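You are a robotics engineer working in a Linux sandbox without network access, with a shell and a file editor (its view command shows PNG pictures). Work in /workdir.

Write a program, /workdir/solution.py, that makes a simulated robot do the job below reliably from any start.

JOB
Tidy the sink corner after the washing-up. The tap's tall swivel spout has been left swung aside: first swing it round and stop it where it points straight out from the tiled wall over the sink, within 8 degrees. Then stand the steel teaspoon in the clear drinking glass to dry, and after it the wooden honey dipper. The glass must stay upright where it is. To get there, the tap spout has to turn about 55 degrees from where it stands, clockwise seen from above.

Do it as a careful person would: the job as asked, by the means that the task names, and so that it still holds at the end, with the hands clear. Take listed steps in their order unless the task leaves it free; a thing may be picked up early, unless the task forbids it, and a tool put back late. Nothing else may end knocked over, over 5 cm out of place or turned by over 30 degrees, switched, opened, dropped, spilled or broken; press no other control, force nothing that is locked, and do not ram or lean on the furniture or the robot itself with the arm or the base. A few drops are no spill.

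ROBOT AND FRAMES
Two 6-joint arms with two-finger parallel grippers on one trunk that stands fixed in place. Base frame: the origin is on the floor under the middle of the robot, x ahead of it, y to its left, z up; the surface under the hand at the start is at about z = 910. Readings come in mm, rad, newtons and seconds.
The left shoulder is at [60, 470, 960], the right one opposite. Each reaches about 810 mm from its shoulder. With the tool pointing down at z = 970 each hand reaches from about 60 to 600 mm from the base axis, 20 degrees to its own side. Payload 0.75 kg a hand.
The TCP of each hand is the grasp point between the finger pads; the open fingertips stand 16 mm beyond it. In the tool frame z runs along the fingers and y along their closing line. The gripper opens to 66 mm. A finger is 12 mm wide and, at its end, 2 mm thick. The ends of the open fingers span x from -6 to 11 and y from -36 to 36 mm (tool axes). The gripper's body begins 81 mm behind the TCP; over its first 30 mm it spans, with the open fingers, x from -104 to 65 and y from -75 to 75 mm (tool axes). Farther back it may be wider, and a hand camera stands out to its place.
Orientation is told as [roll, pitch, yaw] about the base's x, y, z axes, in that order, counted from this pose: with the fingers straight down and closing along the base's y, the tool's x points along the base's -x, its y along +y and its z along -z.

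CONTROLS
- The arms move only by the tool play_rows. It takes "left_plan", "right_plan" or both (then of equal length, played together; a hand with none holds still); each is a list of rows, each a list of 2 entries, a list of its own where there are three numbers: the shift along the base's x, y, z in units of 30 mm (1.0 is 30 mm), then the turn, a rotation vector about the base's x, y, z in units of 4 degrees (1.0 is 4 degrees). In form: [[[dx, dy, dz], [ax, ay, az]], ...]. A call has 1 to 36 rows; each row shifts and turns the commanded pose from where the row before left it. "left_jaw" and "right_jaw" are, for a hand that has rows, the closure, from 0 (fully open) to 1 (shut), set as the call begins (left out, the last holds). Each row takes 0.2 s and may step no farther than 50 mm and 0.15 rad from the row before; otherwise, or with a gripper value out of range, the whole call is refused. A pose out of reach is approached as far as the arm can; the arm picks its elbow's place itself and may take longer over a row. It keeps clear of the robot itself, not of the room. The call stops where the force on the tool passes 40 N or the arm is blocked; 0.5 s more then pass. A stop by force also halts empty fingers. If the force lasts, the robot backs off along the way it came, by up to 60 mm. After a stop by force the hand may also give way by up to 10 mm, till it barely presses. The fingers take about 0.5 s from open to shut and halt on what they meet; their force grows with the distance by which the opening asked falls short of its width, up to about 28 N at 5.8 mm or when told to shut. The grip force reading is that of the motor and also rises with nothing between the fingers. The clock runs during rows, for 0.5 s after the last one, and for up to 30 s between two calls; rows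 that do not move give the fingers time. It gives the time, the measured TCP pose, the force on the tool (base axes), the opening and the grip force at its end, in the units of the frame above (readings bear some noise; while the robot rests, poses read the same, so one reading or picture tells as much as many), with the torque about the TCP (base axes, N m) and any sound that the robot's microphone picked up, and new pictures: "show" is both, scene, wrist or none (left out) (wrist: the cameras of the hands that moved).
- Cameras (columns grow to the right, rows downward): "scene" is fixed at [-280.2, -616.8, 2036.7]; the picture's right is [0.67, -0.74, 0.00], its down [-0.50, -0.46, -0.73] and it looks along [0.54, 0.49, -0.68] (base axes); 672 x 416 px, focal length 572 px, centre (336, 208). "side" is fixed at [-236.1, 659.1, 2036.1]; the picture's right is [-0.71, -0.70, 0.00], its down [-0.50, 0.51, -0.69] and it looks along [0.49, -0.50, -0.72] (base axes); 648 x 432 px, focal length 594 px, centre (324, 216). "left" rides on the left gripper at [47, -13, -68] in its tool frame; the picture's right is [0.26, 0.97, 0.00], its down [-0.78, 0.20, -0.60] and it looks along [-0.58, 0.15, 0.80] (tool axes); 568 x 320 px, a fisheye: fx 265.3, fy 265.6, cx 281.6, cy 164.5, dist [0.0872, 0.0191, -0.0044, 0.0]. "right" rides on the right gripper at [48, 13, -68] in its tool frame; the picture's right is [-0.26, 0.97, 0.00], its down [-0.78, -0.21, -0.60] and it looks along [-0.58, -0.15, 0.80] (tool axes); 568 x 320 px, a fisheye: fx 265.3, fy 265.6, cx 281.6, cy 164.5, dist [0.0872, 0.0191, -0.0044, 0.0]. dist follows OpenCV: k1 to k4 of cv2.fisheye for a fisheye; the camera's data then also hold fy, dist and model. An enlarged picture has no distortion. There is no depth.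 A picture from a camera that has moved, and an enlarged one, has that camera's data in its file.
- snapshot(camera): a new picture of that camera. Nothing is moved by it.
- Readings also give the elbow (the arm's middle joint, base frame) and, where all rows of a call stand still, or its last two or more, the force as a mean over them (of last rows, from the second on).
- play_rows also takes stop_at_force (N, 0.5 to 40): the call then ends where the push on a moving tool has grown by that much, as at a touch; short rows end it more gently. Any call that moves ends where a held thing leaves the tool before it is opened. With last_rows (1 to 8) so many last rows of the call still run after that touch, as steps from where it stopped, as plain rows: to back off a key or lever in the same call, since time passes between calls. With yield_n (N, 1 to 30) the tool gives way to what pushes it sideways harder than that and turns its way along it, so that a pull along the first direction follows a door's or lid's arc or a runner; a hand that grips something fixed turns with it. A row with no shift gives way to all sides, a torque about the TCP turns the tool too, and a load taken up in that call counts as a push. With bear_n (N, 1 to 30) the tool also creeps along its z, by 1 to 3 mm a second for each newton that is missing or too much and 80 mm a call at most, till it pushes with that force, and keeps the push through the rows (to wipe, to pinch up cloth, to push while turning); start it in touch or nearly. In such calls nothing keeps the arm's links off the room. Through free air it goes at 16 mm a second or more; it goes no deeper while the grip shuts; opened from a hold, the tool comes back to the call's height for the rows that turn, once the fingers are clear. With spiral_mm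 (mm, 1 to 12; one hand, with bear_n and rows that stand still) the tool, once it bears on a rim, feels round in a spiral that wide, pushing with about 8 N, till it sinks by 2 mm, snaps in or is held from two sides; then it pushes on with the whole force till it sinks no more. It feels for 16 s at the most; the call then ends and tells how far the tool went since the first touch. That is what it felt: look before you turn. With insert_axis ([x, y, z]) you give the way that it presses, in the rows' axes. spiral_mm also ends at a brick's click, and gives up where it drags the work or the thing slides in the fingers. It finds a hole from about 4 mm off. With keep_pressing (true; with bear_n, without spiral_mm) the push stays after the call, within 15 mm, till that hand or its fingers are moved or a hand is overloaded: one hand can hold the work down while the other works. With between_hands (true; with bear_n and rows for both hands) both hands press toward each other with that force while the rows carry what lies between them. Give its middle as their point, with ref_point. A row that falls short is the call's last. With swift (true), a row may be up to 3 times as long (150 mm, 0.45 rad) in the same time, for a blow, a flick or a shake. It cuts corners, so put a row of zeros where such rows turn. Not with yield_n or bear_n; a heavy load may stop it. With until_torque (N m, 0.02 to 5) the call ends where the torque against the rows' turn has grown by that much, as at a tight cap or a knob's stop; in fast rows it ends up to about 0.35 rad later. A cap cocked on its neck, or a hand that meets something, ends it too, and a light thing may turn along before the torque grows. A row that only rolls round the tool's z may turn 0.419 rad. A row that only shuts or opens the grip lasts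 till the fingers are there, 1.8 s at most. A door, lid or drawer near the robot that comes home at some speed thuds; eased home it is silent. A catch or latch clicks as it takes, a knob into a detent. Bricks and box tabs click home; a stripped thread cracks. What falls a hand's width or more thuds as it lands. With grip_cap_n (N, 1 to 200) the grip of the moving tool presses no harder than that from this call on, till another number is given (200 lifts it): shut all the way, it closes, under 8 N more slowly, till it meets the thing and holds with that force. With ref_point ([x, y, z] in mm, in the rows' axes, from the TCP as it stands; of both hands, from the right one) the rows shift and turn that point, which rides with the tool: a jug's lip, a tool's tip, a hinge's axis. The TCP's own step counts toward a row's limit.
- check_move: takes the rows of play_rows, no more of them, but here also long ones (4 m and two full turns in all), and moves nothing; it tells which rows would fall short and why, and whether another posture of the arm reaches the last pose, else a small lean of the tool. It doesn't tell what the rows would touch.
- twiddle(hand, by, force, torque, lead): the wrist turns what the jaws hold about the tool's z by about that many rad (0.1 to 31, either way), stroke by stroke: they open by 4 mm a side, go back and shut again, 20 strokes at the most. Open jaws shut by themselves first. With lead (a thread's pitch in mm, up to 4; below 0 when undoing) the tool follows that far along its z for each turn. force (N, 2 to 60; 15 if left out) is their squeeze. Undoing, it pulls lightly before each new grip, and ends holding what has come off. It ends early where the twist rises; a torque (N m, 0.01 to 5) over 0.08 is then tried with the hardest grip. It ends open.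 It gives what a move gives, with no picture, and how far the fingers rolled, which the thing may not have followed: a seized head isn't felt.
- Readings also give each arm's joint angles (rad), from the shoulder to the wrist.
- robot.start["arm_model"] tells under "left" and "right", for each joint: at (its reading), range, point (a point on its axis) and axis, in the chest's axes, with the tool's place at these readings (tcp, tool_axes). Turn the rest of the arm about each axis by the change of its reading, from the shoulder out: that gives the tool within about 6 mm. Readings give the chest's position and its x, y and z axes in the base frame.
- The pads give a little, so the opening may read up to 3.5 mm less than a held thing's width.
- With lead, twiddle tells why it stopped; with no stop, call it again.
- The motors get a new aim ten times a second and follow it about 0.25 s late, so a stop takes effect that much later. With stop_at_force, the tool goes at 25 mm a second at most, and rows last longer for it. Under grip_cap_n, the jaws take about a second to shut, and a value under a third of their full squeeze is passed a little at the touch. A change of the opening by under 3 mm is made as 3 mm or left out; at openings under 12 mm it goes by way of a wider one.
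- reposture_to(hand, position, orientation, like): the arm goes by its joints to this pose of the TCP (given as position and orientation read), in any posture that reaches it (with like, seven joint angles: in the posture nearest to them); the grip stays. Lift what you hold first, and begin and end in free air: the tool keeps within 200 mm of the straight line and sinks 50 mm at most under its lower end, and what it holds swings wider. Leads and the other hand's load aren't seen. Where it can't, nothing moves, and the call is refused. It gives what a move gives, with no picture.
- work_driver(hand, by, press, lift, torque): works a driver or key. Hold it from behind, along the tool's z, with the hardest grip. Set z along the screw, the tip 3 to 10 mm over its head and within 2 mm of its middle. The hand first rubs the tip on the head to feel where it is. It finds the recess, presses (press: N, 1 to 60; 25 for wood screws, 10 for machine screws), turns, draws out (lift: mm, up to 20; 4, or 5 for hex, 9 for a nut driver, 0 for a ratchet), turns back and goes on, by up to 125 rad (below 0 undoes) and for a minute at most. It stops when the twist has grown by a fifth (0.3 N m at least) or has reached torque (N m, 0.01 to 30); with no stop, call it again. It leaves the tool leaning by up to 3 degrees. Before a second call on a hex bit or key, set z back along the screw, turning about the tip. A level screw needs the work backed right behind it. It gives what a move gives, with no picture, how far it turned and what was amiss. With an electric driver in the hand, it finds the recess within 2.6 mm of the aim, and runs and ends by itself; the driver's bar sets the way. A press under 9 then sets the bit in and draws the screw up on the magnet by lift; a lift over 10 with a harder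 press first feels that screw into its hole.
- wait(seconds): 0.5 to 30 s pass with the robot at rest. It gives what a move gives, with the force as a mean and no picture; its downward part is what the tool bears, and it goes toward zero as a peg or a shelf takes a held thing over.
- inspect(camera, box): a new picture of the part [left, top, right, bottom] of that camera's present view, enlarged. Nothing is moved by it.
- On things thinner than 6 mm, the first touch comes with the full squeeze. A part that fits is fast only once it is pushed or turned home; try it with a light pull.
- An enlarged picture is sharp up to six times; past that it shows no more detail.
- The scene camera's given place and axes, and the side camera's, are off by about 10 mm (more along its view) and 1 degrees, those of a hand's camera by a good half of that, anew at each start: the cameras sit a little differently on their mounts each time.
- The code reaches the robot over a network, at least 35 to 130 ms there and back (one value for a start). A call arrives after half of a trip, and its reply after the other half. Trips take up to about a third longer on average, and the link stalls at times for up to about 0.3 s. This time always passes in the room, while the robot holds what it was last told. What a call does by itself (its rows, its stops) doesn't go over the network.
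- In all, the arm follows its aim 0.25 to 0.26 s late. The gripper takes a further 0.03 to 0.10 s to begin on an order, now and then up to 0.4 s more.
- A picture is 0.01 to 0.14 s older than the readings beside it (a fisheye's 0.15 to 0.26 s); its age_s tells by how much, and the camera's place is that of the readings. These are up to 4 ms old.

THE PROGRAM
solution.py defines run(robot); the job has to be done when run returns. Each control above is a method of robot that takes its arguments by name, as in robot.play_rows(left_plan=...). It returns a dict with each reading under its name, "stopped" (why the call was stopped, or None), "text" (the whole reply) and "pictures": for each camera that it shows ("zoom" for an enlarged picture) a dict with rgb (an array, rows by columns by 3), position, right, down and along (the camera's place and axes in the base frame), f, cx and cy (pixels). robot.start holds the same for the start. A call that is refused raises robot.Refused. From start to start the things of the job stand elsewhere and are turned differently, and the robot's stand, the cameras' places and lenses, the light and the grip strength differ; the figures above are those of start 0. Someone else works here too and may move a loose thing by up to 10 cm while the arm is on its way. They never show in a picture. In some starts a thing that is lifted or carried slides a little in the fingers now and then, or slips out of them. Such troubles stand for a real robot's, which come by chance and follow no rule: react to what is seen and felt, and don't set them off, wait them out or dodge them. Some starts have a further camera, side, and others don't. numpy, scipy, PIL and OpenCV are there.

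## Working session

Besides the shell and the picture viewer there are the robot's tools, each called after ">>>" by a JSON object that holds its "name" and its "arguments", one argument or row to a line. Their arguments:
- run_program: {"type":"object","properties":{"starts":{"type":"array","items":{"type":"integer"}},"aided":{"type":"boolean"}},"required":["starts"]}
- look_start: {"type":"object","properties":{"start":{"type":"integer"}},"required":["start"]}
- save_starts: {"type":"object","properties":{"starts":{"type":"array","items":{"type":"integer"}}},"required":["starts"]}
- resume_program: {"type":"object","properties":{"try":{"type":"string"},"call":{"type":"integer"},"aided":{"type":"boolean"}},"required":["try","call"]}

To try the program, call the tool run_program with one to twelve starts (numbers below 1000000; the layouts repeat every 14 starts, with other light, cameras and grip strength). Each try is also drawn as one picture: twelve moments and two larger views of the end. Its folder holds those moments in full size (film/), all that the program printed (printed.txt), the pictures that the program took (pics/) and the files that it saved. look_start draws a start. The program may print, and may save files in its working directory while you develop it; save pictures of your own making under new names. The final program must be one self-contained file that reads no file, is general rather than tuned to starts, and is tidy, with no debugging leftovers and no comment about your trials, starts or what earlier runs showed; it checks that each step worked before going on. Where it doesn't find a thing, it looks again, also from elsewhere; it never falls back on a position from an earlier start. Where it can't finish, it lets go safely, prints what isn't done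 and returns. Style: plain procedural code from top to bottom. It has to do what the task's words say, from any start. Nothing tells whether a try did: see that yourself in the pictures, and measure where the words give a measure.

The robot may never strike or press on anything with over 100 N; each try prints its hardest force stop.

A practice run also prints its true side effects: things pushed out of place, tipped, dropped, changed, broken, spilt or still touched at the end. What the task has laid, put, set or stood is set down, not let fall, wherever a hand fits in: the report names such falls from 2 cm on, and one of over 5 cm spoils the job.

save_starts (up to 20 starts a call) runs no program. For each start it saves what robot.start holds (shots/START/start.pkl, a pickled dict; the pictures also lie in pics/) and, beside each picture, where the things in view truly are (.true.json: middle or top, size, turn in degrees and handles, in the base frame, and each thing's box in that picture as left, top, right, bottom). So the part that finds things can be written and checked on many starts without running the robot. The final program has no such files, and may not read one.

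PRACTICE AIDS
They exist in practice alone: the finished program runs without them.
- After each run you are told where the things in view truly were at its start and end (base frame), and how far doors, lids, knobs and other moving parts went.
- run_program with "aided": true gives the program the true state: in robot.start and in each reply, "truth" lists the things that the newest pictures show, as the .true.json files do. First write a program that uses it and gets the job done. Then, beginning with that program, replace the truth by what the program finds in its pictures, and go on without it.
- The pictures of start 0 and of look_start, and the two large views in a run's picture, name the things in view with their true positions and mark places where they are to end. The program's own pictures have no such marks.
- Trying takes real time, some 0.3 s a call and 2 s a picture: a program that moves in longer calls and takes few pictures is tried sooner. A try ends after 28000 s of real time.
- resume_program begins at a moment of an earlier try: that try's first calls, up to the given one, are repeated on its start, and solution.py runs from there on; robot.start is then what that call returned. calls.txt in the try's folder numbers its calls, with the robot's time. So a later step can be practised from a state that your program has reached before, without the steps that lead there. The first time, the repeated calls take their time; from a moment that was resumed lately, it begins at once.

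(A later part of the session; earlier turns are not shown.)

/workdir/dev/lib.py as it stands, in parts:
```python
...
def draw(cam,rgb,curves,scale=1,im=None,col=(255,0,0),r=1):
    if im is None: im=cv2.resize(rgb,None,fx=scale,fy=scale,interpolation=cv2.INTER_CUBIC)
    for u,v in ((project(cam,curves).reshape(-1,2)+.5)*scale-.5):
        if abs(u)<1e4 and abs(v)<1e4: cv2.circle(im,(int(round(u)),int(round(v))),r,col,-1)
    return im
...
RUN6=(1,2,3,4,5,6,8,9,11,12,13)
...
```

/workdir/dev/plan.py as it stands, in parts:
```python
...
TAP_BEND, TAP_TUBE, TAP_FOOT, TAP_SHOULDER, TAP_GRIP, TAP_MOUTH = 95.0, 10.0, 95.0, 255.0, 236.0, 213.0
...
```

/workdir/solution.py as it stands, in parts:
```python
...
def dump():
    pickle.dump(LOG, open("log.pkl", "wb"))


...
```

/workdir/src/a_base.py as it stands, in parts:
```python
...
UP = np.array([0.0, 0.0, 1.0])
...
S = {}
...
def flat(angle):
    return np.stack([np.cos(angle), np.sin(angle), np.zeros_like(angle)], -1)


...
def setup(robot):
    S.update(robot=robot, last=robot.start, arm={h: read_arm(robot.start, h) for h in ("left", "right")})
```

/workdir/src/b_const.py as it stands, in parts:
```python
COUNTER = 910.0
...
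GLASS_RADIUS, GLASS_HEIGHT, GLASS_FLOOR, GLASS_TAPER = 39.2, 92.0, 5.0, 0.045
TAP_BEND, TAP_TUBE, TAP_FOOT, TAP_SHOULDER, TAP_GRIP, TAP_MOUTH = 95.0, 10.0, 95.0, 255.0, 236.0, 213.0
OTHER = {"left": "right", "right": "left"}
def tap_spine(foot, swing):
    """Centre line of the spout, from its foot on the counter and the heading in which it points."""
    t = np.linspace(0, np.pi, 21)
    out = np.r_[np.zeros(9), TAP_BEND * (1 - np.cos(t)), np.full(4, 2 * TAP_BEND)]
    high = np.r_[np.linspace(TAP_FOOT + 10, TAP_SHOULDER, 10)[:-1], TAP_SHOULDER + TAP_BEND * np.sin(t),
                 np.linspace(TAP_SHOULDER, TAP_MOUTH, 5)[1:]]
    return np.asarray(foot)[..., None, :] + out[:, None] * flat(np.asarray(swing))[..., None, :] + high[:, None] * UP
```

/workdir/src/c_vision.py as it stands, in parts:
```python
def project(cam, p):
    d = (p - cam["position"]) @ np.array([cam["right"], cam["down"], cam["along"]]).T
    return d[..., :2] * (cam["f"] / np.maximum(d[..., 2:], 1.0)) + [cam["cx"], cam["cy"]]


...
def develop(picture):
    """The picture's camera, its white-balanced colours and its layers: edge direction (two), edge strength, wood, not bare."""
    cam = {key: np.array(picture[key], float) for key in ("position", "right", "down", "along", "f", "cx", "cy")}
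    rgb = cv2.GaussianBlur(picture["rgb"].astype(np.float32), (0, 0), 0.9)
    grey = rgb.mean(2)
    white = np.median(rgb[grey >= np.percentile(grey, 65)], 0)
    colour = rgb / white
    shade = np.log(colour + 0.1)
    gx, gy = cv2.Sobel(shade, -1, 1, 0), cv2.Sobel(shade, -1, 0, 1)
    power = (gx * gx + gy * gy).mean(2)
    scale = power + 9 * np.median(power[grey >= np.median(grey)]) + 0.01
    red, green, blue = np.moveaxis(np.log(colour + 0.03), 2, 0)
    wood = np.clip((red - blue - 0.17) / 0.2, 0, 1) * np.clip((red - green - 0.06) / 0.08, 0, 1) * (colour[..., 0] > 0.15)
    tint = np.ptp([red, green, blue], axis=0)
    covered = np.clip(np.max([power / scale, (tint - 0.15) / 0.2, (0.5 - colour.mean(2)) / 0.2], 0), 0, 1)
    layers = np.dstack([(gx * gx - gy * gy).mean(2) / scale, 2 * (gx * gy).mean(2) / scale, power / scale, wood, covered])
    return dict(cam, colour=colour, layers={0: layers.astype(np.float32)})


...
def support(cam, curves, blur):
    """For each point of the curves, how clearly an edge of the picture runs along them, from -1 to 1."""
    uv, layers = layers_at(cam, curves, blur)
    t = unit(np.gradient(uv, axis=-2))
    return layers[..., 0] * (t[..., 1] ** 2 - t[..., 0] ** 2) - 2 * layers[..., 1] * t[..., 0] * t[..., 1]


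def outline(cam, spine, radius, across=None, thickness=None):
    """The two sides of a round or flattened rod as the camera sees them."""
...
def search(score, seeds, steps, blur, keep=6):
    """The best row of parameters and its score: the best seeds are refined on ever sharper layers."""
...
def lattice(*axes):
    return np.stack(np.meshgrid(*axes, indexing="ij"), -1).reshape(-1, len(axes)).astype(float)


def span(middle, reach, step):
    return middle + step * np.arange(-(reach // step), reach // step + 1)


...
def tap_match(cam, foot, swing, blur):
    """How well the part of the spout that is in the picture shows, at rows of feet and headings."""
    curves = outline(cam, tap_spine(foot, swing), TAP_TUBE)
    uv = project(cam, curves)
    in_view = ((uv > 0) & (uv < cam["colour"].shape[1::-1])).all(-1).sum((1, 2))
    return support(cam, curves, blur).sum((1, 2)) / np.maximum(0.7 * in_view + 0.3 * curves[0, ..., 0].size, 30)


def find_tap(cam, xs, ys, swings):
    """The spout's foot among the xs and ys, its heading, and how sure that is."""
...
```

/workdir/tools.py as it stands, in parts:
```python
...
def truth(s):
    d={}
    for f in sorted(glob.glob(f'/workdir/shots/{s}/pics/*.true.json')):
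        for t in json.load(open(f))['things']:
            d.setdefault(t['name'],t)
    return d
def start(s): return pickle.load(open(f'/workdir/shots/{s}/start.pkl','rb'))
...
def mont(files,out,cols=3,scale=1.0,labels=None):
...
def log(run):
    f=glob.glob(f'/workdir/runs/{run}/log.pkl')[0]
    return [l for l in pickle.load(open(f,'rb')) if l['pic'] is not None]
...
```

```bash
cd /workdir && cat dev/e2.py dev/exp_common.py dev/lib.py tools.py dev/t_tap3.py dev/t_tap4.py
```

```text
NOTES = []
BOX = [124, 0, 444, 320]
def note(*a):
    NOTES.append(" ".join(str(x) for x in a))
def hz(hand):
    r = call("inspect", camera=hand, box=BOX)
    for t in r["truth"]:
        S["T"][t["name"]] = t
    S["Tnow"] = r["truth"]
    return r["pictures"]["zoom"]
_keep = keep
def keep(tag, pic, **more):
    _keep(tag, pic, T=dict(S["T"]), **more)

def thing_of(n):
    T = truth()
    h = np.radians(T[n]['yaw']); c = np.array(T[n]['centre']); c[2] = 910
    S['posts'][n] = [(*(c + t * flat(h))[:2], 14, 934) for t in (-55, -20, 20, 55)]
    return dict(name=n, heading=h, end=c - 70 * flat(h))

def do_tap():
    hand = "left"
    foot, swing = S["tap"]
    grip = foot + 190 * flat(swing) + TAP_GRIP * UP
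    out = grip - S["arm"][hand]["point"][1]
    head = np.arctan2(out[1], out[0]) + 0.15
    R = tool_axes(head, np.radians(68))
    travel(hand, grip - 110 * R[:, 2], R)
    keep("tap_far", hz(hand)); keep("tap_far_fish", snap(hand))
    slide(hand, grip - 45 * R[:, 2], R)
    keep("tap_near", hz(hand))
    slide(hand, grip + 2 * R[:, 2], R)
    
    jaws(hand, 0, rows=6, grip_cap_n=10)
    note("tap width", S["last"]["left_width"], pose(hand)[0] - grip, S["last"]["left_force"])
    
    p0 = pose(hand)[0]
    for part in range(3):
        t = np.linspace(part / 3, (part + 1) / 3, 9)
        P = 190 * flat(swing + t * (np.pi - swing))
        play(hand, P, turn(-0.3 * t[:, None] * UP))
        note("lag", pose(hand)[0] - p0 - (P[-1] - 190 * flat(swing)), S["last"]["left_force"], S["last"]["left_width"], truth()["tap spout"]["now"])
    jaws(hand, 66, grip_cap_n=200)
    S["tap"] = (foot, np.pi)
    p, R = pose(hand)
    slide(hand, p - 90 * R[:, 2], tries=1)
    keep("tap_after", hz(hand)); keep("tap_after_fish", snap(hand))
    keep("tap_scene", zoom("scene", foot + [-90, 0, 200], 230))
    note("tap now", truth()["tap spout"]["now"])

def run(robot):
    setup(robot)
    S["T"] = {t["name"]: t for t in robot.start["truth"]}
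    T = truth()
    y0 = T['tap spout']['pivot'][1]
    g = np.array(T['tumbler']['centre']); g[2] = 910
    S.update(wall=830., facing=np.array(0.), tap=(np.array([778, y0, 910.]), np.pi + np.radians(55)),
             posts={'glass': [(g[0], g[1], 40, 1002)], 'by': [(768, y0 - 540, 36, 1075), (735, y0 - 540, 25, 1075), (708, y0 - 400, 50, 942)]})
    home = {h: pose(h) for h in OTHER}
    try:
        keep("wide", zoom("scene", [480, -80, 920], 260)); keep("wide_side", zoom("side", [480, -80, 920], 260)); keep("tap_scene0", zoom("scene", S["tap"][0] + [-70, -50, 200], 230)); keep("cal_left", hz("left")); keep("cal_right", hz("right"))
        do_tap()
        travel("left", *home["left"])
        aside = 0.0
        for n in ("teaspoon", "honey dipper"):
            thing_of("honey dipper")
            th = thing_of(n)
            plan = plan_direct(th, g)
            if plan is None:
                note("no plan"); break
            hand = plan["hand"]; eye = OTHER[hand]
            note(n, hand, np.degrees([plan["tilt"], plan["heading"], plan["lean"]]), plan["side"])
            load = dict(held_shape(plan["tilt"], plan["side"]), name=n)
            A = lambda k: np.array([plan[k]])
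            p, R = pick_poses(th["end"] + STUB * flat(th["heading"]), th["heading"], A("tilt"), A("side"), A("roll"))
            p, R = p[0], R[0]
            if n != "teaspoon":
                aside = 14 * np.cross(UP, first) * (1 if np.cross(UP, first) @ flat(plan["heading"]) <= 0 else -1) - 3 * first + 36 * np.tan(plan["lean"]) * flat(plan["heading"])
            R2, over, low = [a[0] for a in stand_poses(g, load, A("heading"), A("lean"), aside)]
            first = flat(plan["heading"])
            busy = np.array([plan["q"], plan["q2"], inverse(hand, low, R2)[0][0]])
            travel(eye, *plan_watch(eye, g, busy, plan["heading"], (18, 25, 32)))
            keep("eye_before", hz(eye), glass=g, eye=eye)
            centre = th["end"] + 60 * flat(th["heading"])
            look = within_reach(hand, centre - R @ ([47, 0, -68] + 200 * np.array([-np.sin(0.42), 0, np.cos(0.42)])), R)[0]
            travel(hand, look, R)
            keep("look", hz(hand), hand=hand, th=th, plan=plan)
            old = th; th = thing_of(n)
            if np.linalg.norm(old["end"] - th["end"]) > 5: note("MOVED", old, th)
            p = pick_poses(th["end"] + STUB * flat(th["heading"]), th["heading"], A("tilt"), A("side"), A("roll"))[0][0]
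            slide(hand, p + 45 * UP, R, tries=1)
            jaws(hand, PICK_WIDTH)
            slide(hand, p + 20 * UP, R)
            keep("hover", hz(hand), hand=hand, th=th, plan=plan)
            z = touch_down(hand, p[2])
            note("touch", z - p[2], pose(hand)[0] - p)
            keep("down", hz(hand), hand=hand, th=th, plan=plan)
            jaws(hand, 0, rows=4)
            note("width", S["last"][hand + "_width"], S["last"][hand + "_grip_force"])
            
            slide(hand, within_reach(hand, pose(hand)[0] + 70 * UP, R)[0], tries=1)
            note("width", S["last"][hand + "_width"])
            keep("lifted", hz(hand), hand=hand)
            del S["posts"][n]
            travel(hand, over + 15 * UP, R2, load)
            slide(hand, over, R2)
            note("width", S["last"][hand + "_width"], pose(hand)[0] - over)
            keep("over", hz(hand), load=load, hand=hand); keep("eye_over", hz(eye), glass=g, load=load, hand=hand)
            first_eye = pose(eye)
            try:
                travel(eye, *plan_watch(eye, g, busy, plan["heading"], (55, 62, 69)))
                keep("eye_top", hz(eye), glass=g, load=load, hand=hand)
                travel(eye, *first_eye)
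            except Trouble as e:
                note("no top", e)
            for cam in ("scene",):
                keep(cam + "_over", zoom(cam, g + 110 * UP, 130), glass=g, load=load, hand=hand)
            tt = truth()[n]; pp, RR = pose(hand)
            note("held truth", tt["centre"], tt.get("tilt"), tt.get("yaw"), "model", pp + RR @ (load["tip"] + 70 * unit(load["grip"] - load["tip"])))
            slide(hand, low + 25 * UP, R2, tries=1, step=8)
            slide(hand, low, R2, step=5)
            keep("eye_low_z", hz(eye), glass=g, load=load, hand=hand)
            tt = truth()[n]; pp, RR = pose(hand)
            note("low truth", tt["centre"], tt.get("tilt"), tt.get("foot_top_z"), "model", pp + RR @ (load["tip"] + 70 * unit(load["grip"] - load["tip"])))
            jaws(hand, 36, rows=4)
            slide(hand, pose(hand)[0] - 50 * R2[:, 2] + 30 * UP, tries=1)
            keep("eye_after_z", hz(eye), glass=g)
            tt = truth(); note("after", tt[n]["centre"], tt[n]["tilt"], tt[n]["foot_top_z"], tt["tumbler"]["centre"])
            S["posts"]["stood"] = [(*(g + t * first)[:2], 8, 1002 + t - 20) for t in (40, 55, 65)]
            jaws(hand, 66)
            travel(hand, *home[hand])
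            keep("scene_after", zoom("scene", g + 60 * UP, 110), glass=g)
            travel(eye, *home[eye])
    except Trouble as e:
        note("TROUBLE", e)
    finally:
        dump(); open("notes.txt", "w").write("\n".join(NOTES))

import pickle
LOG = []
np.set_printoptions(precision=1, suppress=True, linewidth=200)


def keep(tag, pic, **more):
    LOG.append(dict(tag=tag, pic=pic, last={k: v for k, v in S["last"].items() if k not in ("pictures", "text")}, **more))


def dump():
    pickle.dump(LOG, open("log.pkl", "wb"))


def project(c, p):
    d = np.asarray(p, float) - c["position"]
    return np.stack([c["cx"] + c["f"] * (d @ c["right"]) / (d @ c["along"]), c["cy"] + c["f"] * (d @ c["down"]) / (d @ c["along"])], -1)


def zoom(cam, p, half):
    c = S["robot"].start["pictures"][cam]
    u, v = project(c, p)
    h = half * c["f"] / np.linalg.norm(np.asarray(p) - c["position"])
    H, W = c["rgb"].shape[:2]
    box = [int(max(0, u - h)), int(max(0, v - h)), int(min(W, u + h)), int(min(H, v + h))]
    if box[2] - box[0] < 20 or box[3] - box[1] < 20:
        return None
    return call("inspect", camera=cam, box=box)["pictures"]["zoom"]



def hzoom(hand, box):
    return call("inspect", camera=hand, box=box)["pictures"]["zoom"]

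def snap(cam):
    r = call("snapshot", camera=cam)
    return r["pictures"][cam]

def truth():
    r = call("snapshot", camera="scene")
    for t in r["truth"]:
        S.setdefault("T", {})[t["name"]] = t
    return S["T"]
import sys,glob,time,pickle; sys.path[:0]=['/workdir','/workdir/dev']
import tools
for _f in sorted(glob.glob('/workdir/src/[a-y]_*.py')): exec(compile(open(_f).read(),_f,'exec'))
np.set_printoptions(precision=2,suppress=True,linewidth=200)
def draw(cam,rgb,curves,scale=1,im=None,col=(255,0,0),r=1):
    if im is None: im=cv2.resize(rgb,None,fx=scale,fy=scale,interpolation=cv2.INTER_CUBIC)
    for u,v in ((project(cam,curves).reshape(-1,2)+.5)*scale-.5):
        if abs(u)<1e4 and abs(v)<1e4: cv2.circle(im,(int(round(u)),int(round(v))),r,col,-1)
    return im
def lying_curves(cam,th):
    a=flat(np.array([th['heading']])); sh=SHAPES[th['name']]
    sp=thing_spine(th['name'],th['point'][None]-STUB[th['name']]*a,a,UP[None])
    return outline(cam,sp,sh[:,2],np.cross(UP,a),sh[:,3])
def crop(im,uv,h):
    u,v=int(uv[0]),int(uv[1]); u=min(max(u,0),im.shape[1]); v=min(max(v,0),im.shape[0])
    return np.pad(im,((h,h),(h,h),(0,0)))[v:v+2*h,u:u+2*h].copy()
RUN6=(1,2,3,4,5,6,8,9,11,12,13)
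def held_curves(cam,name,h):
    sh=SHAPES[name]; o=h['grip']-h['stub']*h['along']-np.interp(h['stub'],*sh[:,:2].T)*h['normal']
    sp=thing_spine(name,o[None],h['along'][None],h['normal'][None])
    return outline(cam,sp,sh[:,2],np.cross(h['normal'],h['along'])[None],sh[:,3]),o
def ring(g): return g+92*UP+GLASS_RADIUS*flat(np.linspace(0,6.28,30))
def fingers(h,load,R):
    depth=np.linspace(2,42,6)[:,None]
    return h['grip']-R@load['grip']+np.array([np.hstack([sx*(5.3+0.29*depth),sy*(5.5+0.16*depth),16-depth]) for sx in(-1,1) for sy in(-1,1)])@R.T
import json,pickle,glob,numpy as np
def truth(s):
    d={}
    for f in sorted(glob.glob(f'/workdir/shots/{s}/pics/*.true.json')):
        for t in json.load(open(f))['things']:
            d.setdefault(t['name'],t)
    return d
def start(s): return pickle.load(open(f'/workdir/shots/{s}/start.pkl','rb'))
from PIL import Image, ImageDraw
def mont(files,out,cols=3,scale=1.0,labels=None):
    ims=[Image.open(f).convert('RGB') if isinstance(f,str) else Image.fromarray(f).convert('RGB') for f in files]
    ims=[i.resize((int(i.width*scale),int(i.height*scale)),Image.LANCZOS) if scale!=1 else i for i in ims]
    w=max(i.width for i in ims)+3;h=max(i.height for i in ims)+3
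    W=Image.new('RGB',(w*cols,h*((len(ims)+cols-1)//cols)))
    D=ImageDraw.Draw(W)
    for k,i in enumerate(ims):
        W.paste(i,(w*(k%cols),h*(k//cols)))
        l=labels[k] if labels else (files[k].split('/')[-1] if isinstance(files[k],str) else str(k))
        D.text((w*(k%cols)+3,h*(k//cols)+2),str(l),fill=(255,0,0))
    W.save(out)
def log(run):
    f=glob.glob(f'/workdir/runs/{run}/log.pkl')[0]
    return [l for l in pickle.load(open(f,'rb')) if l['pic'] is not None]
def show(run,tags=None,cols=4,scale=0.8,out='/workdir/pics/m.png'):
    L=[l for l in log(run) if tags is None or any(l['tag'].startswith(t) for t in tags)]
    mont([l['pic']['rgb'] for l in L],out,cols,scale,labels=[l['tag'] for l in L])
exec(open('/workdir/dev/lib.py').read())
ims=[];lab=[]
for s in RUN6:
    L={l['tag']:l for l in tools.log(f'006_start{s}')}
    T=L['tap_scene0']['T']; piv=np.array(T['tap spout']['pivot']); now=L['eye_before']['T']['tap spout']['now']
    c0=develop(L['tap_scene0']['pic']); c1=develop(L['tap_scene']['pic'])
    f0,s0,v0=find_tap(c0,span(piv[0],70,5),span(piv[1],70,5),[np.radians(235)])
    f1,s1,v1=find_tap(c1,span(f0[0],10,5),span(f0[1],10,5),span(np.pi,1.1,0.06))
    s2,v2=search(lambda r,b:tap_match(c1,np.tile(f0,(len(r),1)),r[:,0],b),lattice(span(np.pi,1.2,0.03)),[0.03],2)
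    true=np.array([778,piv[1],910])+190*flat(np.radians(235))+TAP_GRIP*UP
    est=f0+190*flat(s0)+TAP_GRIP*UP
    cf=develop(L['tap_far']['pic']); cn=develop(L['tap_near']['pic'])
    t0=time.time()
    m1,w1=find_mouth([cf],est,s0,54); m2,w2=find_mouth([cn],m1,s0,18); m3,w3=find_mouth([cf,cn],m1,s0,18)
    print(s,'sw0 %.1f (%.2f) end free %.1f fixed %.1f (%.2f) true %.1f'%(np.degrees(s0)-235,v0,np.degrees(s1)-180,np.degrees(s2[0])-180,v2,now),(est-true).round(),(m1-true).round(),round(w1,2),(m2-true).round(),round(w2,2),(m3-true).round(),round(time.time()-t0,1))
    for c,m,t in((cf,m1,'tap_far'),(cn,m2,'tap_near')):
        ims.append(draw(c,L[t]['pic']['rgb'],outline(c,tap_spine(m-190*flat(s0)-TAP_GRIP*UP,s0),10),r=3)); lab.append(s)
tools.mont(ims,'pics/m.png',6,0.42,lab)
exec(open('/workdir/dev/lib.py').read())
ims=[];lab=[];out=[]
for s in RUN6:
    L={l['tag']:l for l in tools.log(f'006_start{s}')}
    T=L['tap_scene0']['T']; piv=np.array(T['tap spout']['pivot']); now=L['eye_before']['T']['tap spout']['now']
    C=[develop(L[t]['pic']) for t in('tap_scene0','tap_scene')]; sw=np.radians([235,180+now])
    f0,s0,v0=find_tap(C[0],span(piv[0],70,5),span(piv[1],70,5),[np.radians(235)])
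    def spine(rows,swing):
        t=np.linspace(0,np.pi,21); b=rows[:,2:3]; sh=rows[:,3:4]; m=rows[:,4:5]; o=np.ones((len(rows),1))
        out=np.hstack([0*o*np.zeros(9),b*(1-np.cos(t)),2*b*np.ones(4)])
        high=np.hstack([105+(sh-105)*np.linspace(0,1,10)[:-1],sh+b*np.sin(t),sh+(m-sh)*np.linspace(0,1,5)[1:]])
        return np.c_[rows[:,:2],910*o][:,None]+out[...,None]*flat(swing)+high[...,None]*UP
    def score(rows,blur): return sum(support(c,outline(c,spine(rows,w),rows[:,5:6]),blur).mean((1,2)) for c,w in zip(C,sw))
    row,v=search(score,lattice(span(f0[0],12,3),span(f0[1],12,3),[95],span(255,10,5),[213],[10]),[3,3,2,4,0.01,0.7],2.5,keep=2)
    print(s,row[2:],round(v,2),L['tap_scene']['pic']['position'].round())
    if s in(5,11,12):
      for c,w,t in zip(C,sw,('tap_scene0','tap_scene')): ims.append(draw(c,L[t]['pic']['rgb'],outline(c,tap_spine(f0,w),10)))
tools.mont(ims,'pics/m.png',2,0.9)
```

View /workdir/start0/pics/000_scene.png

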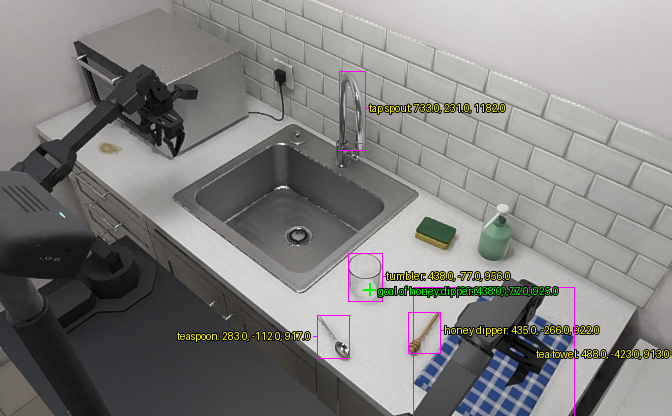

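View /workdir/pics/m.png

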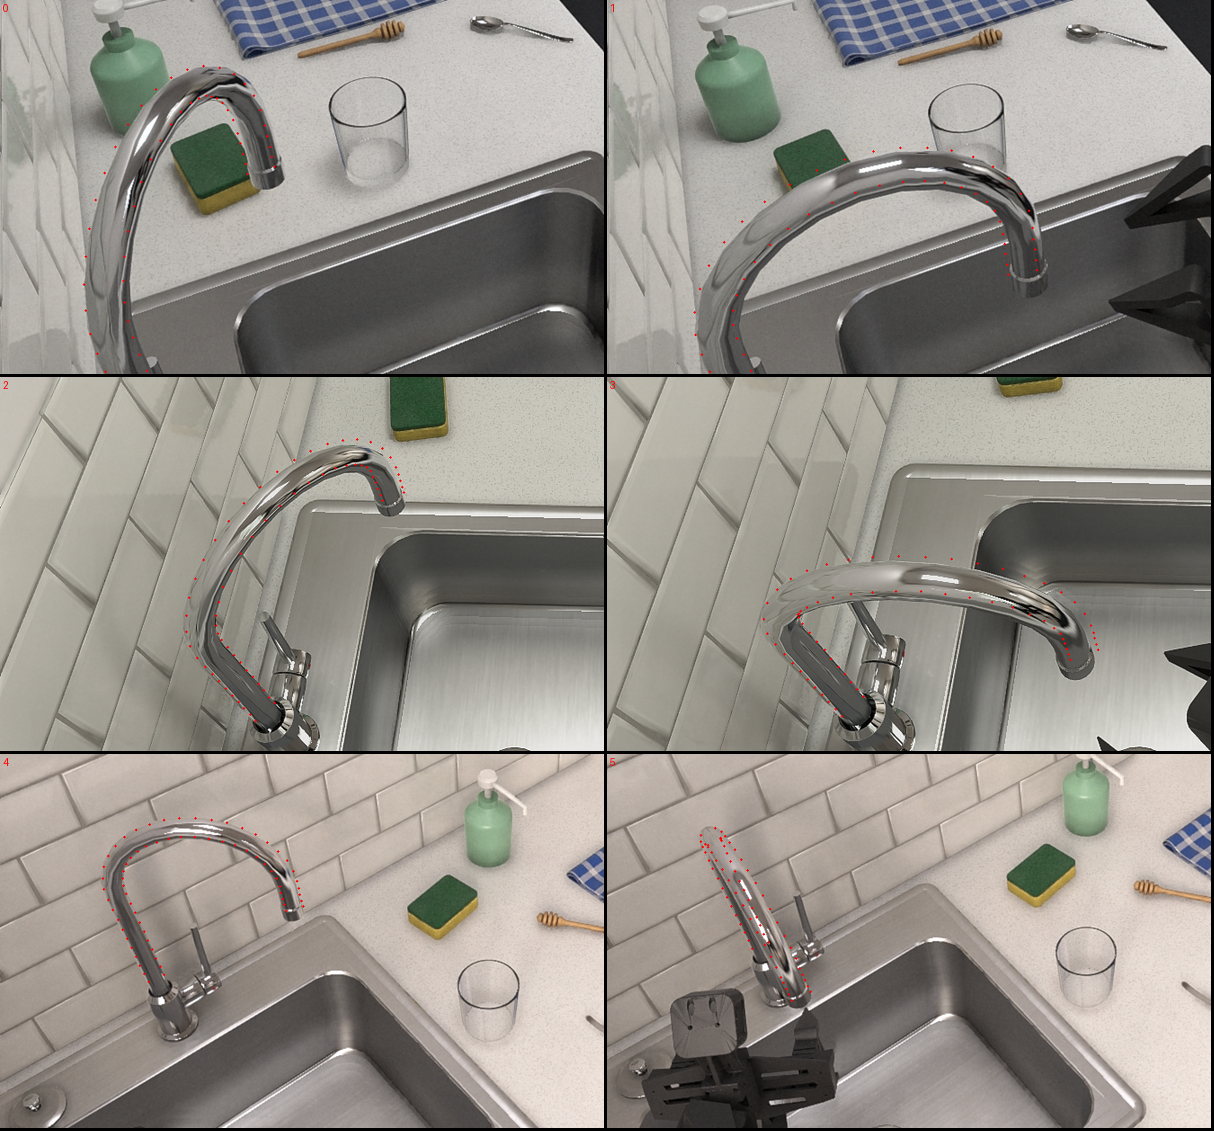

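```bash
cd /workdir && python -c "
import tools,json
T=tools.truth(0)
for k,v in T.items(): print(k,v)
"
cat > dev/t_tap5.py <<'EOF'
exec(open('/workdir/dev/lib.py').read())
from scipy.optimize import minimize
data=[]
for s in RUN6:
    L={l['tag']:l for l in tools.log(f'006_start{s}')}
    T=L['tap_scene0']['T']; piv=np.array(T['tap spout']['pivot']); now=L['eye_before']['T']['tap spout']['now']
    C=[develop(L[t]['pic']) for t in('tap_scene0','tap_scene')]; sw=np.radians([235,180+now])
    f0,s0,v0=find_tap(C[0],span(piv[0],70,5),span(piv[1],70,5),[np.radians(235)])
    data.append((s,C,sw,f0,L))
def spine(rows,swing,b,sh,m):
    t=np.linspace(0,np.pi,21)
    out=np.r_[np.zeros(9),b*(1-np.cos(t)),2*b*np.ones(4)]
    high=np.r_[np.linspace(105,sh,10)[:-1],sh+b*np.sin(t),np.linspace(sh,m,5)[1:]]
    return np.c_[rows[:,:2],910+rows[:,2]][:,None]+out[...,None]*flat(swing)+high[...,None]*UP
def total(b,sh,r,free):
    vs=[]
    for s,C,sw,f0,L in data:
        def score(rows,blur): return sum(support(c,outline(c,spine(rows,w,b,sh,sh-40),r),blur).mean((1,2)) for c,w in zip(C,sw))/2
        row,v=search(score,lattice(span(f0[0],16,4),span(f0[1],16,4),span(0,24,4) if free else [0]),[3,3,3 if free else 1e-3],2.5,keep=2)
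        vs.append((v,row[2]))
    return np.array(vs)
for b in (92,95,98):
  for r in (8.5,9.5,10.5):
    v=total(b,245,r,True); print(b,r,v[:,0].mean().round(3),v[:,1].round())
EOF
python dev/t_tap5.py
```

```text
tap spout {'name': 'tap spout', 'centre': [733.0, 231.0, 1182.0], 'handles': [[669.0, 139.0, 1146.0]], 'moves': 'turns', 'axis': [0.0, 0.0, 1.0], 'pivot': [778.0, 295.0, 1002.0], 'now': 55.0, 'shut_open': [0.0, 60.0], 'box': [-4, 254, 176, 451]}
teaspoon {'name': 'teaspoon', 'centre': [283.0, -112.0, 917.0], 'size': [140.0, 29.0, 14.0], 'yaw': -109.0, 'tilt': 0, 'foot_top_z': [910.0, 924.0], 'handles': [[289.0, -94.0, 917.0]]}
tumbler {'name': 'tumbler', 'centre': [438.0, -77.0, 956.0], 'size': [80.0, 78.0, 92.0], 'yaw': -24.0, 'tilt': 0, 'foot_top_z': [910.0, 1002.0], 'box': [-57, 43, -17, 109]}
honey dipper {'name': 'honey dipper', 'centre': [435.0, -266.0, 922.0], 'size': [140.0, 24.0, 24.0], 'yaw': -173.0, 'tilt': 0, 'foot_top_z': [910.0, 934.0]}
tea towel {'name': 'tea towel', 'centre': [488.0, -423.0, 913.0], 'corners': [[661.0, -529.0, 911.0], [644.0, -302.0, 912.0], [313.0, -321.0, 911.0], [335.0, -551.0, 911.0]], 'top_z': 926.0, 'own_corners': [[313.0, -321.0, 911.0], [316.0, -326.0, 913.0], [322.0, -324.0, 914.0], [327.0, -324.0, 916.0]], 'lies_open': 0.27}
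mini oven timer dial {'name': 'mini oven timer dial', 'centre': [411.0, 733.0, 1004.0], 'handles': [[412.0, 733.0, 1004.0]], 'moves': 'turns', 'axis': [1.0, 0.0, 0.0], 'pivot': [421.0, 733.0, 1004.0], 'now': 0.0, 'shut_open': [0.0, 270.0], 'box': [454, 189, 474, 210]}
92 8.5 0.627 [20. 18. 19. 15. 32. 20. 27. 13.  5.  7. 18.]
92 9.5 0.615 [23. 26. 23. 27. 28. 29. 29. 23.  6. 10. 15.]
92 10.5 0.586 [29. 17.  0. 25. 26. 31. 31. 28. 12. 17. 16.]
95 8.5 0.631 [ -5.  -0.   5.  11.  20.  16.   8.  -7. -18.  -1.  -1.]
95 9.5 0.622 [  4.   9.   2.  12.  15.  14.   7.  -3. -18.   0.   2.]
95 10.5 0.602 [  7.  15.   3.  11.  13.  17.  16.   6. -14.   6.   2.]
98 8.5 0.622 [-13. -12.  -3.  -8.   7.  -3. -13.  -6. -29. -10.  -8.]
98 9.5 0.612 [-20. -10.  -3.  -6.   3.  -5. -10.  -7. -29. -13. -10.]
98 10.5 0.599 [-16.  -2.  -9.  -4.  -2.   1.   1. -12. -33. -12.  -7.]
```

```bash
cd /workdir && cat > dev/t_tap6.py <<'EOF'
exec(open('/workdir/dev/lib.py').read())
import sys
TAP_SHOULDER=250.;TAP_TUBE=9.;TAP_MOUTH=205.
ims=[];lab=[]
def fit(c,xs,ys,zs,sw,steps,blur=2.5):
    return search(lambda r,b:tap_match(c,r[:,:3],r[:,3],b),lattice(xs,ys,zs,sw),steps,blur,keep=3)
for s in RUN6:
    L={l['tag']:l for l in tools.log(f'006_start{s}')}
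    T=L['tap_scene0']['T']; piv=np.array(T['tap spout']['pivot']); now=L['eye_before']['T']['tap spout']['now']
    c0=develop(L['tap_scene0']['pic']); c1=develop(L['tap_scene']['pic'])
    f0,s0,v0=find_tap(c0,span(piv[0],70,5),span(piv[1],70,5),[np.radians(235)])
    r0,v=fit(c0,span(f0[0],20,4),span(f0[1],20,4),span(910,24,4),[np.radians(235)],[3,3,3,1e-4])
    r0f,v=fit(c0,span(f0[0],20,4),span(f0[1],20,4),span(910,24,4),[np.radians(235)],[3,3,3,0.04])
    out=[]
    for f in (f0,r0[:3],r0f[:3]):
        s2,v2=search(lambda r,b:tap_match(c1,np.tile(f,(len(r),1)),r[:,0],b),lattice(span(np.pi,1.2,0.03)),[0.03],2)
        out.append(np.degrees(s2[0])-180-now)
    print(s,'sw0',round(np.degrees(s0)-235,1),round(np.degrees(r0f[3])-235,1),'z',round(r0[2]-910),'err',np.array(out),round(v2,2))
    if s in (5,11,12):
        ims.append(draw(c0,L['tap_scene0']['pic']['rgb'],outline(c0,tap_spine(r0[:3],r0[3]),TAP_TUBE)))
        ims.append(draw(c1,L['tap_scene']['pic']['rgb'],outline(c1,tap_spine(r0[:3],np.radians(180+now)),TAP_TUBE)))
tools.mont(ims,'pics/m.png',2,0.9)
EOF
python dev/t_tap6.py
```

```text
1 sw0 -2.7 0.2 z -10 err [0.04 0.12 0.12] 0.5
2 sw0 0.7 0.4 z 0 err [-1.01 -0.22 -0.17] 0.58
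3 sw0 -2.8 0.0 z -9 err [-1.94  3.    3.  ] 0.47
4 sw0 -1.7 3.2 z -3 err [-0.96 -0.6   0.12] 0.55
5 sw0 -1.8 -0.8 z 18 err [-4.57 -0.91 -1.6 ] 0.59
6 sw0 0.8 1.1 z 1 err [1.83 1.51 1.63] 0.67
8 sw0 -0.7 -0.6 z 3 err [1.05 1.1  0.95] 0.62
9 sw0 -3.1 2.2 z -10 err [-0.99 -0.9  -1.04] 0.57
11 sw0 0.4 -1.0 z -25 err [-2.82 -0.5  -0.62] 0.59
12 sw0 -2.1 0.8 z -21 err [-2.18 -2.06 -2.06] 0.55
13 sw0 0.0 1.1 z -10 err [-0.8  -0.97 -1.02] 0.54
```

View /workdir/pics/m.png

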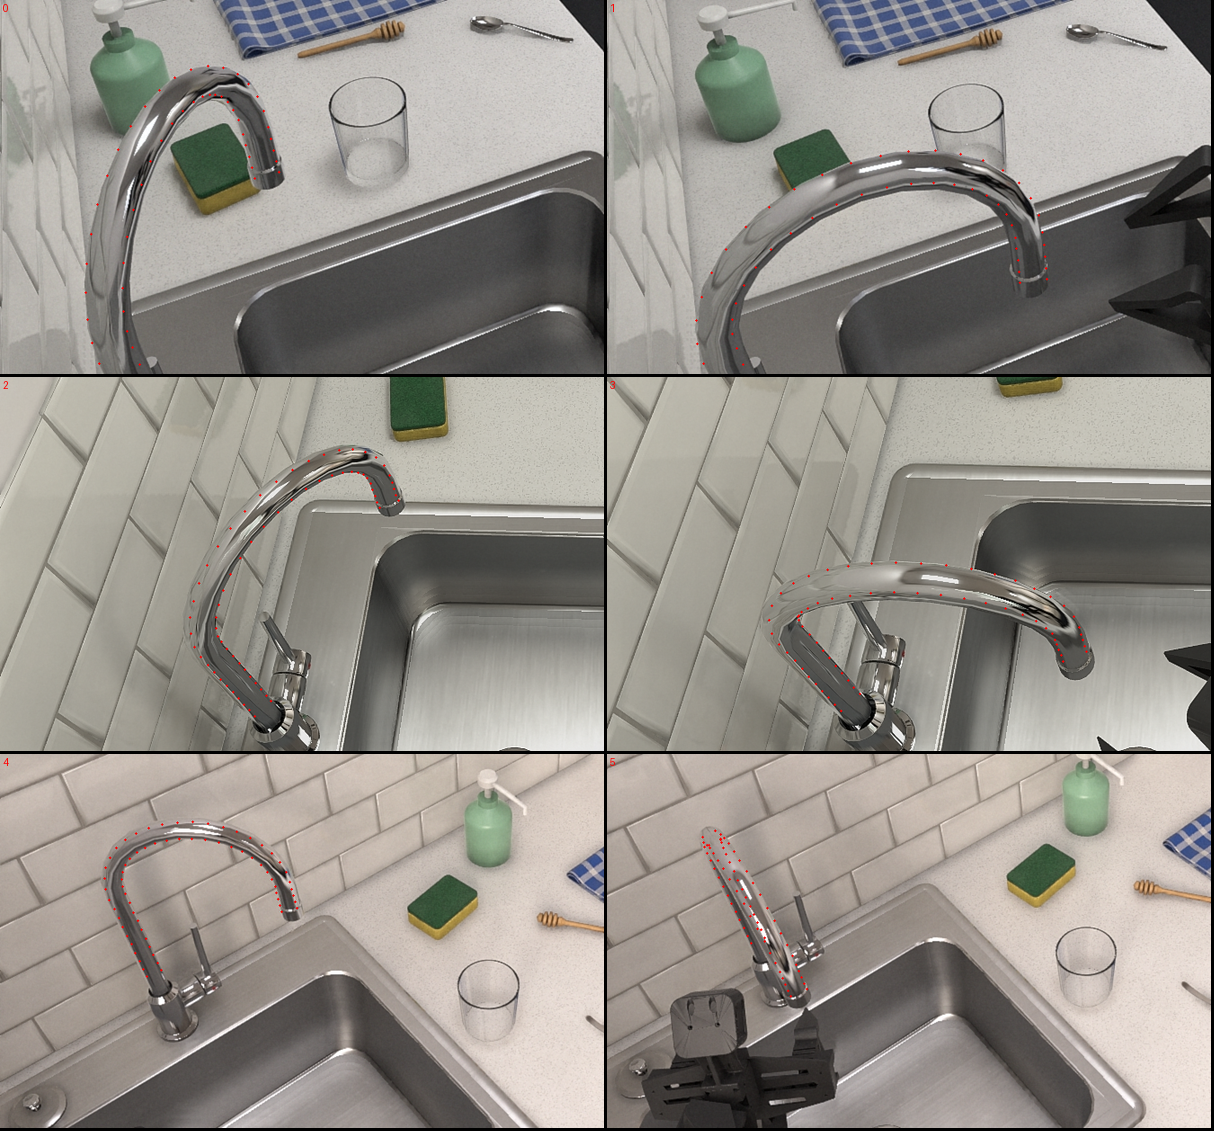

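```bash
cd /workdir && sed -i 's/= 95.0, 10.0, 95.0, 255.0, 236.0, 213.0/= 95.0, 9.5, 95.0, 248.0, 236.0, 205.0/' src/b_const.py && grep -n TAP_BEND src/b_const.py | head -2
for s in 1 3 5 8 13; do echo "== $s"; grep -E "tap|lag" runs/006_start$s/notes.txt; done; ls runs/006_start1 runs/006_start1/pics | head -30; cat runs/006_start1/calls.txt | head -20
```

```text
21:TAP_BEND, TAP_TUBE, TAP_FOOT, TAP_SHOULDER, TAP_GRIP, TAP_MOUTH = 95.0, 9.5, 95.0, 248.0, 236.0, 205.0
28:    out = np.r_[np.zeros(9), TAP_BEND * (1 - np.cos(t)), np.full(4, 2 * TAP_BEND)]
== 1
tap width 21.6 [5.7 1.8 1.3] [-6.9, 5.4, -0.1]
lag [ 3.2 -4.3 -6.8] [17.9, -8.0, 9.8] 20.2 37.6
lag [ 1.9 -7.  -6.5] [15.3, -5.5, 4.7] 19.9 18.7
lag [ 1.9 -3.4 -5.7] [4.0, -3.6, 0.1] 19.7 -1.4
tap now -1.5
== 3
tap width 20.4 [ 2.8 -3.  -0.3] [-14.0, 6.0, -0.3]
lag [ 3.3 -3.8 -1.8] [15.5, -10.2, 9.6] 20.2 37.5
lag [ 3.5 -5.5 -3. ] [13.4, -6.1, 4.4] 19.7 19.1
lag [ 3.7  0.8 -3.4] [8.0, -4.3, 0.0] 19.4 -1.4
tap now -1.5
== 5
tap width 20.6 [ 9.1 12.5 -0.7] [1.1, 4.5, 3.9]
lag [ 2.2 -4.3 -1.4] [19.8, -6.0, 9.9] 20.4 38.6
lag [  1.4 -10.6  -0.3] [18.4, -4.4, 5.7] 20.4 21.3
lag [ -2.  -11.    1.5] [12.5, -2.8, 4.7] 20.2 2.8
tap now 2.8
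== 8
tap width 19.4 [ 3.9  1.5 -0.7] [-18.8, 13.9, -1.5]
lag [ 4.2 -3.2  0. ] [16.4, -9.1, 10.0] 19.4 38.4
lag [ 5.7 -3.6 -0.1] [14.7, -6.5, 5.8] 19.4 21.1
lag [ 3.2 -4.2 -2.5] [14.3, -4.8, 5.1] 19.4 3.5
tap now 3.4
== 13
tap width 20.5 [3.4 3.9 0.1] [-13.2, 7.5, -0.4]
lag [ 3.8 -3.8 -0.9] [18.1, -5.7, 9.6] 20.2 38.2
lag [ 3.5 -6.2 -1.5] [16.5, -2.8, 5.0] 20.2 20.5
lag [ 1.1 -3.6 -1.5] [7.8, -1.6, 0.9] 20.2 1.3
tap now 1.3
runs/006_start1:
calls.txt
film
film.png
log.pkl
notes.txt
pics
printed.txt
solution.py

runs/006_start1/pics:
000_left.json
000_left.png
000_right.json
000_right.png
000_scene.json
000_scene.png
000_side.json
000_side.png
001_scene.json
001_scene.png
002_zoom.json
002_zoom.png
003_zoom.json
003_zoom.png
004_zoom.json
004_zoom.png
005_zoom.json
005_zoom.png
006_zoom.json
1 0.1 s snapshot
2 0.2 s inspect
3 0.4 s inspect
4 0.5 s inspect
5 0.6 s inspect
6 0.7 s inspect
7 4.4 s play_rows
8 5.2 s play_rows
9 5.3 s inspect
10 5.5 s snapshot
11 7.1 s play_rows
12 7.2 s inspect
13 8.6 s play_rows
14 13.5 s play_rows
15 15.7 s play_rows
16 15.8 s snapshot
17 18.0 s play_rows
18 18.1 s snapshot
19 20.4 s play_rows
20 20.5 s snapshot
```

```bash
cd /workdir && python -c "
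import tools,numpy as np
np.set_printoptions(precision=2,suppress=True,linewidth=200)
s=tools.start(0); print(s.keys()); print(s['pictures']['scene'].keys()); print(s['pictures']['left'].keys()); print(s['arm_model']['left']['range'])
for k in range(34):
    s=tools.start(k); print(k,[(c,s['pictures'][c]['rgb'].shape[:2],round(s['pictures'][c]['f']),np.round(s['pictures'][c]['position']).tolist(),'dist' in s['pictures'][c]) for c in ('scene','side')], s['pictures']['left']['rgb'].shape[:2],round(s['pictures']['left']['f']))
" | cut -c1-220
```

```text
dict_keys(['stopped', 'text', 'time_s', 'left_position', 'left_orientation', 'left_force', 'left_moment', 'left_width', 'left_grip_force', 'left_joint angles', 'left_elbow', 'right_position', 'right_orientation', 'right_
dict_keys(['position', 'right', 'down', 'along', 'f', 'cx', 'cy', 'age_s', 'rgb'])
dict_keys(['position', 'right', 'down', 'along', 'f', 'cx', 'cy', 'fy', 'dist', 'model', 'age_s', 'rgb'])
[[-3.05433, 3.05433], [-1.81514, 1.22173], [0.0, 0.0], [0.03491, 3.10669], [-3.05433, 3.05433], [-1.8326, 2.19911], [-3.05433, 3.05433]]
0 [('scene', (416, 672), 572, [-280.0, -617.0, 2037.0], False), ('side', (432, 648), 594, [-236.0, 659.0, 2036.0], False)] (320, 568) 265
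1 [('scene', (416, 672), 554, [295.0, 533.0, 1890.0], False), ('side', (432, 648), 594, [-418.0, 582.0, 1943.0], False)] (320, 568) 265
2 [('scene', (416, 672), 572, [265.0, 710.0, 1718.0], False), ('side', (432, 648), 594, [-401.0, 560.0, 1971.0], False)] (320, 568) 265
3 [('scene', (416, 672), 572, [-258.0, 830.0, 1834.0], False), ('side', (432, 648), 472, [362.0, -622.0, 1829.0], False)] (320, 568) 265
4 [('scene', (416, 672), 572, [-247.0, 762.0, 1904.0], False), ('side', (432, 648), 480, [446.0, -746.0, 1720.0], False)] (320, 568) 265
5 [('scene', (416, 672), 572, [696.0, 736.0, 1623.0], False), ('side', (432, 648), 461, [715.0, -726.0, 1624.0], False)] (320, 568) 265
6 [('scene', (416, 672), 500, [511.0, 694.0, 1742.0], False), ('side', (432, 648), 458, [523.0, -567.0, 1861.0], False)] (320, 568) 265
7 [('scene', (416, 672), 513, [408.0, 545.0, 1901.0], False), ('side', (432, 648), 494, [-108.0, -596.0, 1603.0], False)] (320, 568) 265
8 [('scene', (416, 672), 572, [348.0, 655.0, 1796.0], False), ('side', (432, 648), 463, [711.0, -605.0, 1768.0], False)] (320, 568) 265
9 [('scene', (416, 672), 570, [83.0, 524.0, 1838.0], False), ('side', (432, 648), 524, [461.0, -530.0, 1896.0], False)] (320, 568) 265
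10 [('scene', (416, 672), 460, [-104.0, -618.0, 1612.0], False), ('side', (432, 648), 545, [121.0, 502.0, 1870.0], False)] (320, 568) 265
11 [('scene', (416, 672), 502, [461.0, 587.0, 1862.0], False), ('side', (432, 648), 462, [366.0, -646.0, 1805.0], False)] (320, 568) 265
12 [('scene', (416, 672), 572, [6.0, 438.0, 1852.0], False), ('side', (432, 648), 568, [662.0, 545.0, 1850.0], False)] (320, 568) 265
13 [('scene', (416, 672), 556, [-179.0, 439.0, 1769.0], False), ('side', (432, 648), 594, [645.0, 945.0, 1995.0], False)] (320, 568) 265
14 [('scene', (416, 672), 470, [-168.0, -537.0, 1649.0], False), ('side', (432, 648), 557, [386.0, 524.0, 1900.0], False)] (320, 568) 265
15 [('scene', (416, 672), 572, [624.0, -983.0, 1904.0], False), ('side', (432, 648), 547, [200.0, 713.0, 1696.0], False)] (320, 568) 265
16 [('scene', (416, 672), 572, [-226.0, 637.0, 2059.0], False), ('side', (432, 648), 570, [398.0, 638.0, 1809.0], False)] (320, 568) 265
17 [('scene', (416, 672), 572, [140.0, 575.0, 1816.0], False), ('side', (432, 648), 472, [465.0, -636.0, 1816.0], False)] (320, 568) 265
18 [('scene', (416, 672), 572, [629.0, 670.0, 1790.0], False), ('side', (432, 648), 418, [575.0, -678.0, 1791.0], False)] (320, 568) 265
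19 [('scene', (416, 672), 429, [705.0, -500.0, 1865.0], False), ('side', (432, 648), 483, [546.0, 570.0, 1864.0], False)] (320, 568) 265
20 [('scene', (416, 672), 572, [170.0, 514.0, 1879.0], False), ('side', (432, 648), 480, [704.0, -710.0, 1639.0], False)] (320, 568) 265
21 [('scene', (416, 672), 430, [358.0, -547.0, 1894.0], False), ('side', (432, 648), 594, [294.0, 538.0, 1894.0], False)] (320, 568) 265
22 [('scene', (416, 672), 418, [502.0, -586.0, 1851.0], False), ('side', (432, 648), 545, [531.0, 584.0, 1851.0], False)] (320, 568) 265
23 [('scene', (416, 672), 572, [283.0, 539.0, 1884.0], False), ('side', (432, 648), 473, [542.0, -779.0, 1608.0], False)] (320, 568) 265
24 [('scene', (416, 672), 572, [-137.0, 688.0, 2074.0], False), ('side', (432, 648), 492, [305.0, -683.0, 1761.0], False)] (320, 568) 265
25 [('scene', (416, 672), 459, [95.0, 608.0, 1766.0], False), ('side', (432, 648), 460, [480.0, -680.0, 1768.0], False)] (320, 568) 265
26 [('scene', (416, 672), 449, [590.0, 534.0, 1880.0], False), ('side', (432, 648), 546, [-13.0, 368.0, 1881.0], False)] (320, 568) 265
27 [('scene', (416, 672), 572, [-78.0, 405.0, 1869.0], False), ('side', (432, 648), 594, [632.0, 731.0, 1693.0], False)] (320, 568) 265
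28 [('scene', (416, 672), 442, [-93.0, -463.0, 1784.0], False), ('side', (432, 648), 571, [135.0, 612.0, 1784.0], False)] (320, 568) 265
29 [('scene', (416, 672), 570, [178.0, 505.0, 1888.0], False), ('side', (432, 648), 594, [366.0, -888.0, 2050.0], False)] (320, 568) 265
30 [('scene', (416, 672), 470, [672.0, -702.0, 1660.0], False), ('side', (432, 648), 543, [167.0, 534.0, 1864.0], False)] (320, 568) 265
31 [('scene', (416, 672), 572, [171.0, 576.0, 1827.0], False), ('side', (432, 648), 471, [437.0, -626.0, 1828.0], False)] (320, 568) 265
32 [('scene', (416, 672), 474, [349.0, -660.0, 1807.0], False), ('side', (432, 648), 594, [592.0, 678.0, 1790.0], False)] (320, 568) 265
33 [('scene', (416, 672), 458, [-121.0, -589.0, 1626.0], False), ('side', (432, 648), 594, [360.0, 773.0, 1653.0], False)] (320, 568) 265
```

```bash
cd /workdir && cat > src/d_views.py <<'EOF'


def call(name, **args):
    reply = getattr(S["robot"], name)(**args)
    if "left_position" in reply:
        S["last"] = reply
    return reply


def lens(cam):
    return np.array([[cam["f"], 0, cam["cx"]], [0, cam["f"], cam["cy"]], [0, 0, 1]]) @ [cam["right"], cam["down"], cam["along"]]


def fixed_view(camera, low, high, zoom):
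    """What a fixed camera shows of a box in the room, pieced together from enlarged pictures; None if it shows nothing."""
    whole = S["robot"].start["pictures"][camera]
    size = np.array(whole["rgb"].shape[1::-1])
    view = dict(whole, position=whole["position"] + S["drift"][camera])
    uv = project(view, lattice(*zip(low, high)))
    first, last = np.clip([uv.min(0), uv.max(0)], 0, size).astype(int)
    if (last - first).min() < 12:
        return None
    view.update(f=zoom * whole["f"], cx=zoom * (whole["cx"] - first[0]), cy=zoom * (whole["cy"] - first[1]),
                rgb=np.zeros((*(zoom * (last - first - 1))[::-1], 3), np.uint8))
    tile = size // zoom
    for corner in lattice(*[range(a, max(b - 2, a + 1), n - 2) for a, b, n in zip(first, last, tile)]):
        corner = np.minimum(corner, size - tile)
        part = call("inspect", camera=camera, box=[int(v) for v in (*corner, *(corner + tile))])["pictures"]["zoom"]
        cv2.warpPerspective(part["rgb"], lens(view) @ np.linalg.inv(lens(part)), view["rgb"].shape[1::-1], view["rgb"],
                            cv2.INTER_NEAREST, cv2.BORDER_TRANSPARENT)
    return dict(develop(view), name=camera)


def fixed_views(low, high, zoom):
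    views = [fixed_view(camera, low, high, zoom) for camera in S["drift"]]
    return [view for view in views if view is not None]


def hand_view(hand):
    """An undistorted picture of the middle of the hand camera's view."""
    rows, columns = S["robot"].start["pictures"][hand]["rgb"].shape[:2]
    box = [(columns - rows) // 2, 0, (columns + rows) // 2, rows]
    return dict(develop(call("inspect", camera=hand, box=box)["pictures"]["zoom"]), name=hand)
EOF
python - <<'EOF'
import re
p='/workdir/src/c_vision.py'; s=open(p).read()
s=s.replace('return dict(cam, colour=colour, layers=','return dict(cam, rgb=picture["rgb"], colour=colour, layers=')
open(p,'w').write(s)
EOF
cat src/a_base.py src/b_const.py src/c_vision.py src/d_views.py > solution.py && cat >> solution.py <<'EOF'

import pickle
def run(robot):
    setup(robot)
    S["drift"] = {c: np.zeros(3) for c in ("scene", "side") if c in robot.start["pictures"]}
    V = fixed_views([190, -430, COUNTER], [830, 230, COUNTER + 90], 3)
    W = fixed_views([540, 60, COUNTER + 60], [830, 450, COUNTER + 370], 2)
    T = {t["name"]: t for t in robot.start["truth"]}
    pickle.dump(dict(V=[{k: v for k, v in c.items() if k not in ("layers", "colour")} for c in V], W=[{k: v for k, v in c.items() if k not in ("layers", "colour")} for c in W], T=T), open("views.pkl", "wb"))
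EOF
```

```text
(no output)
```

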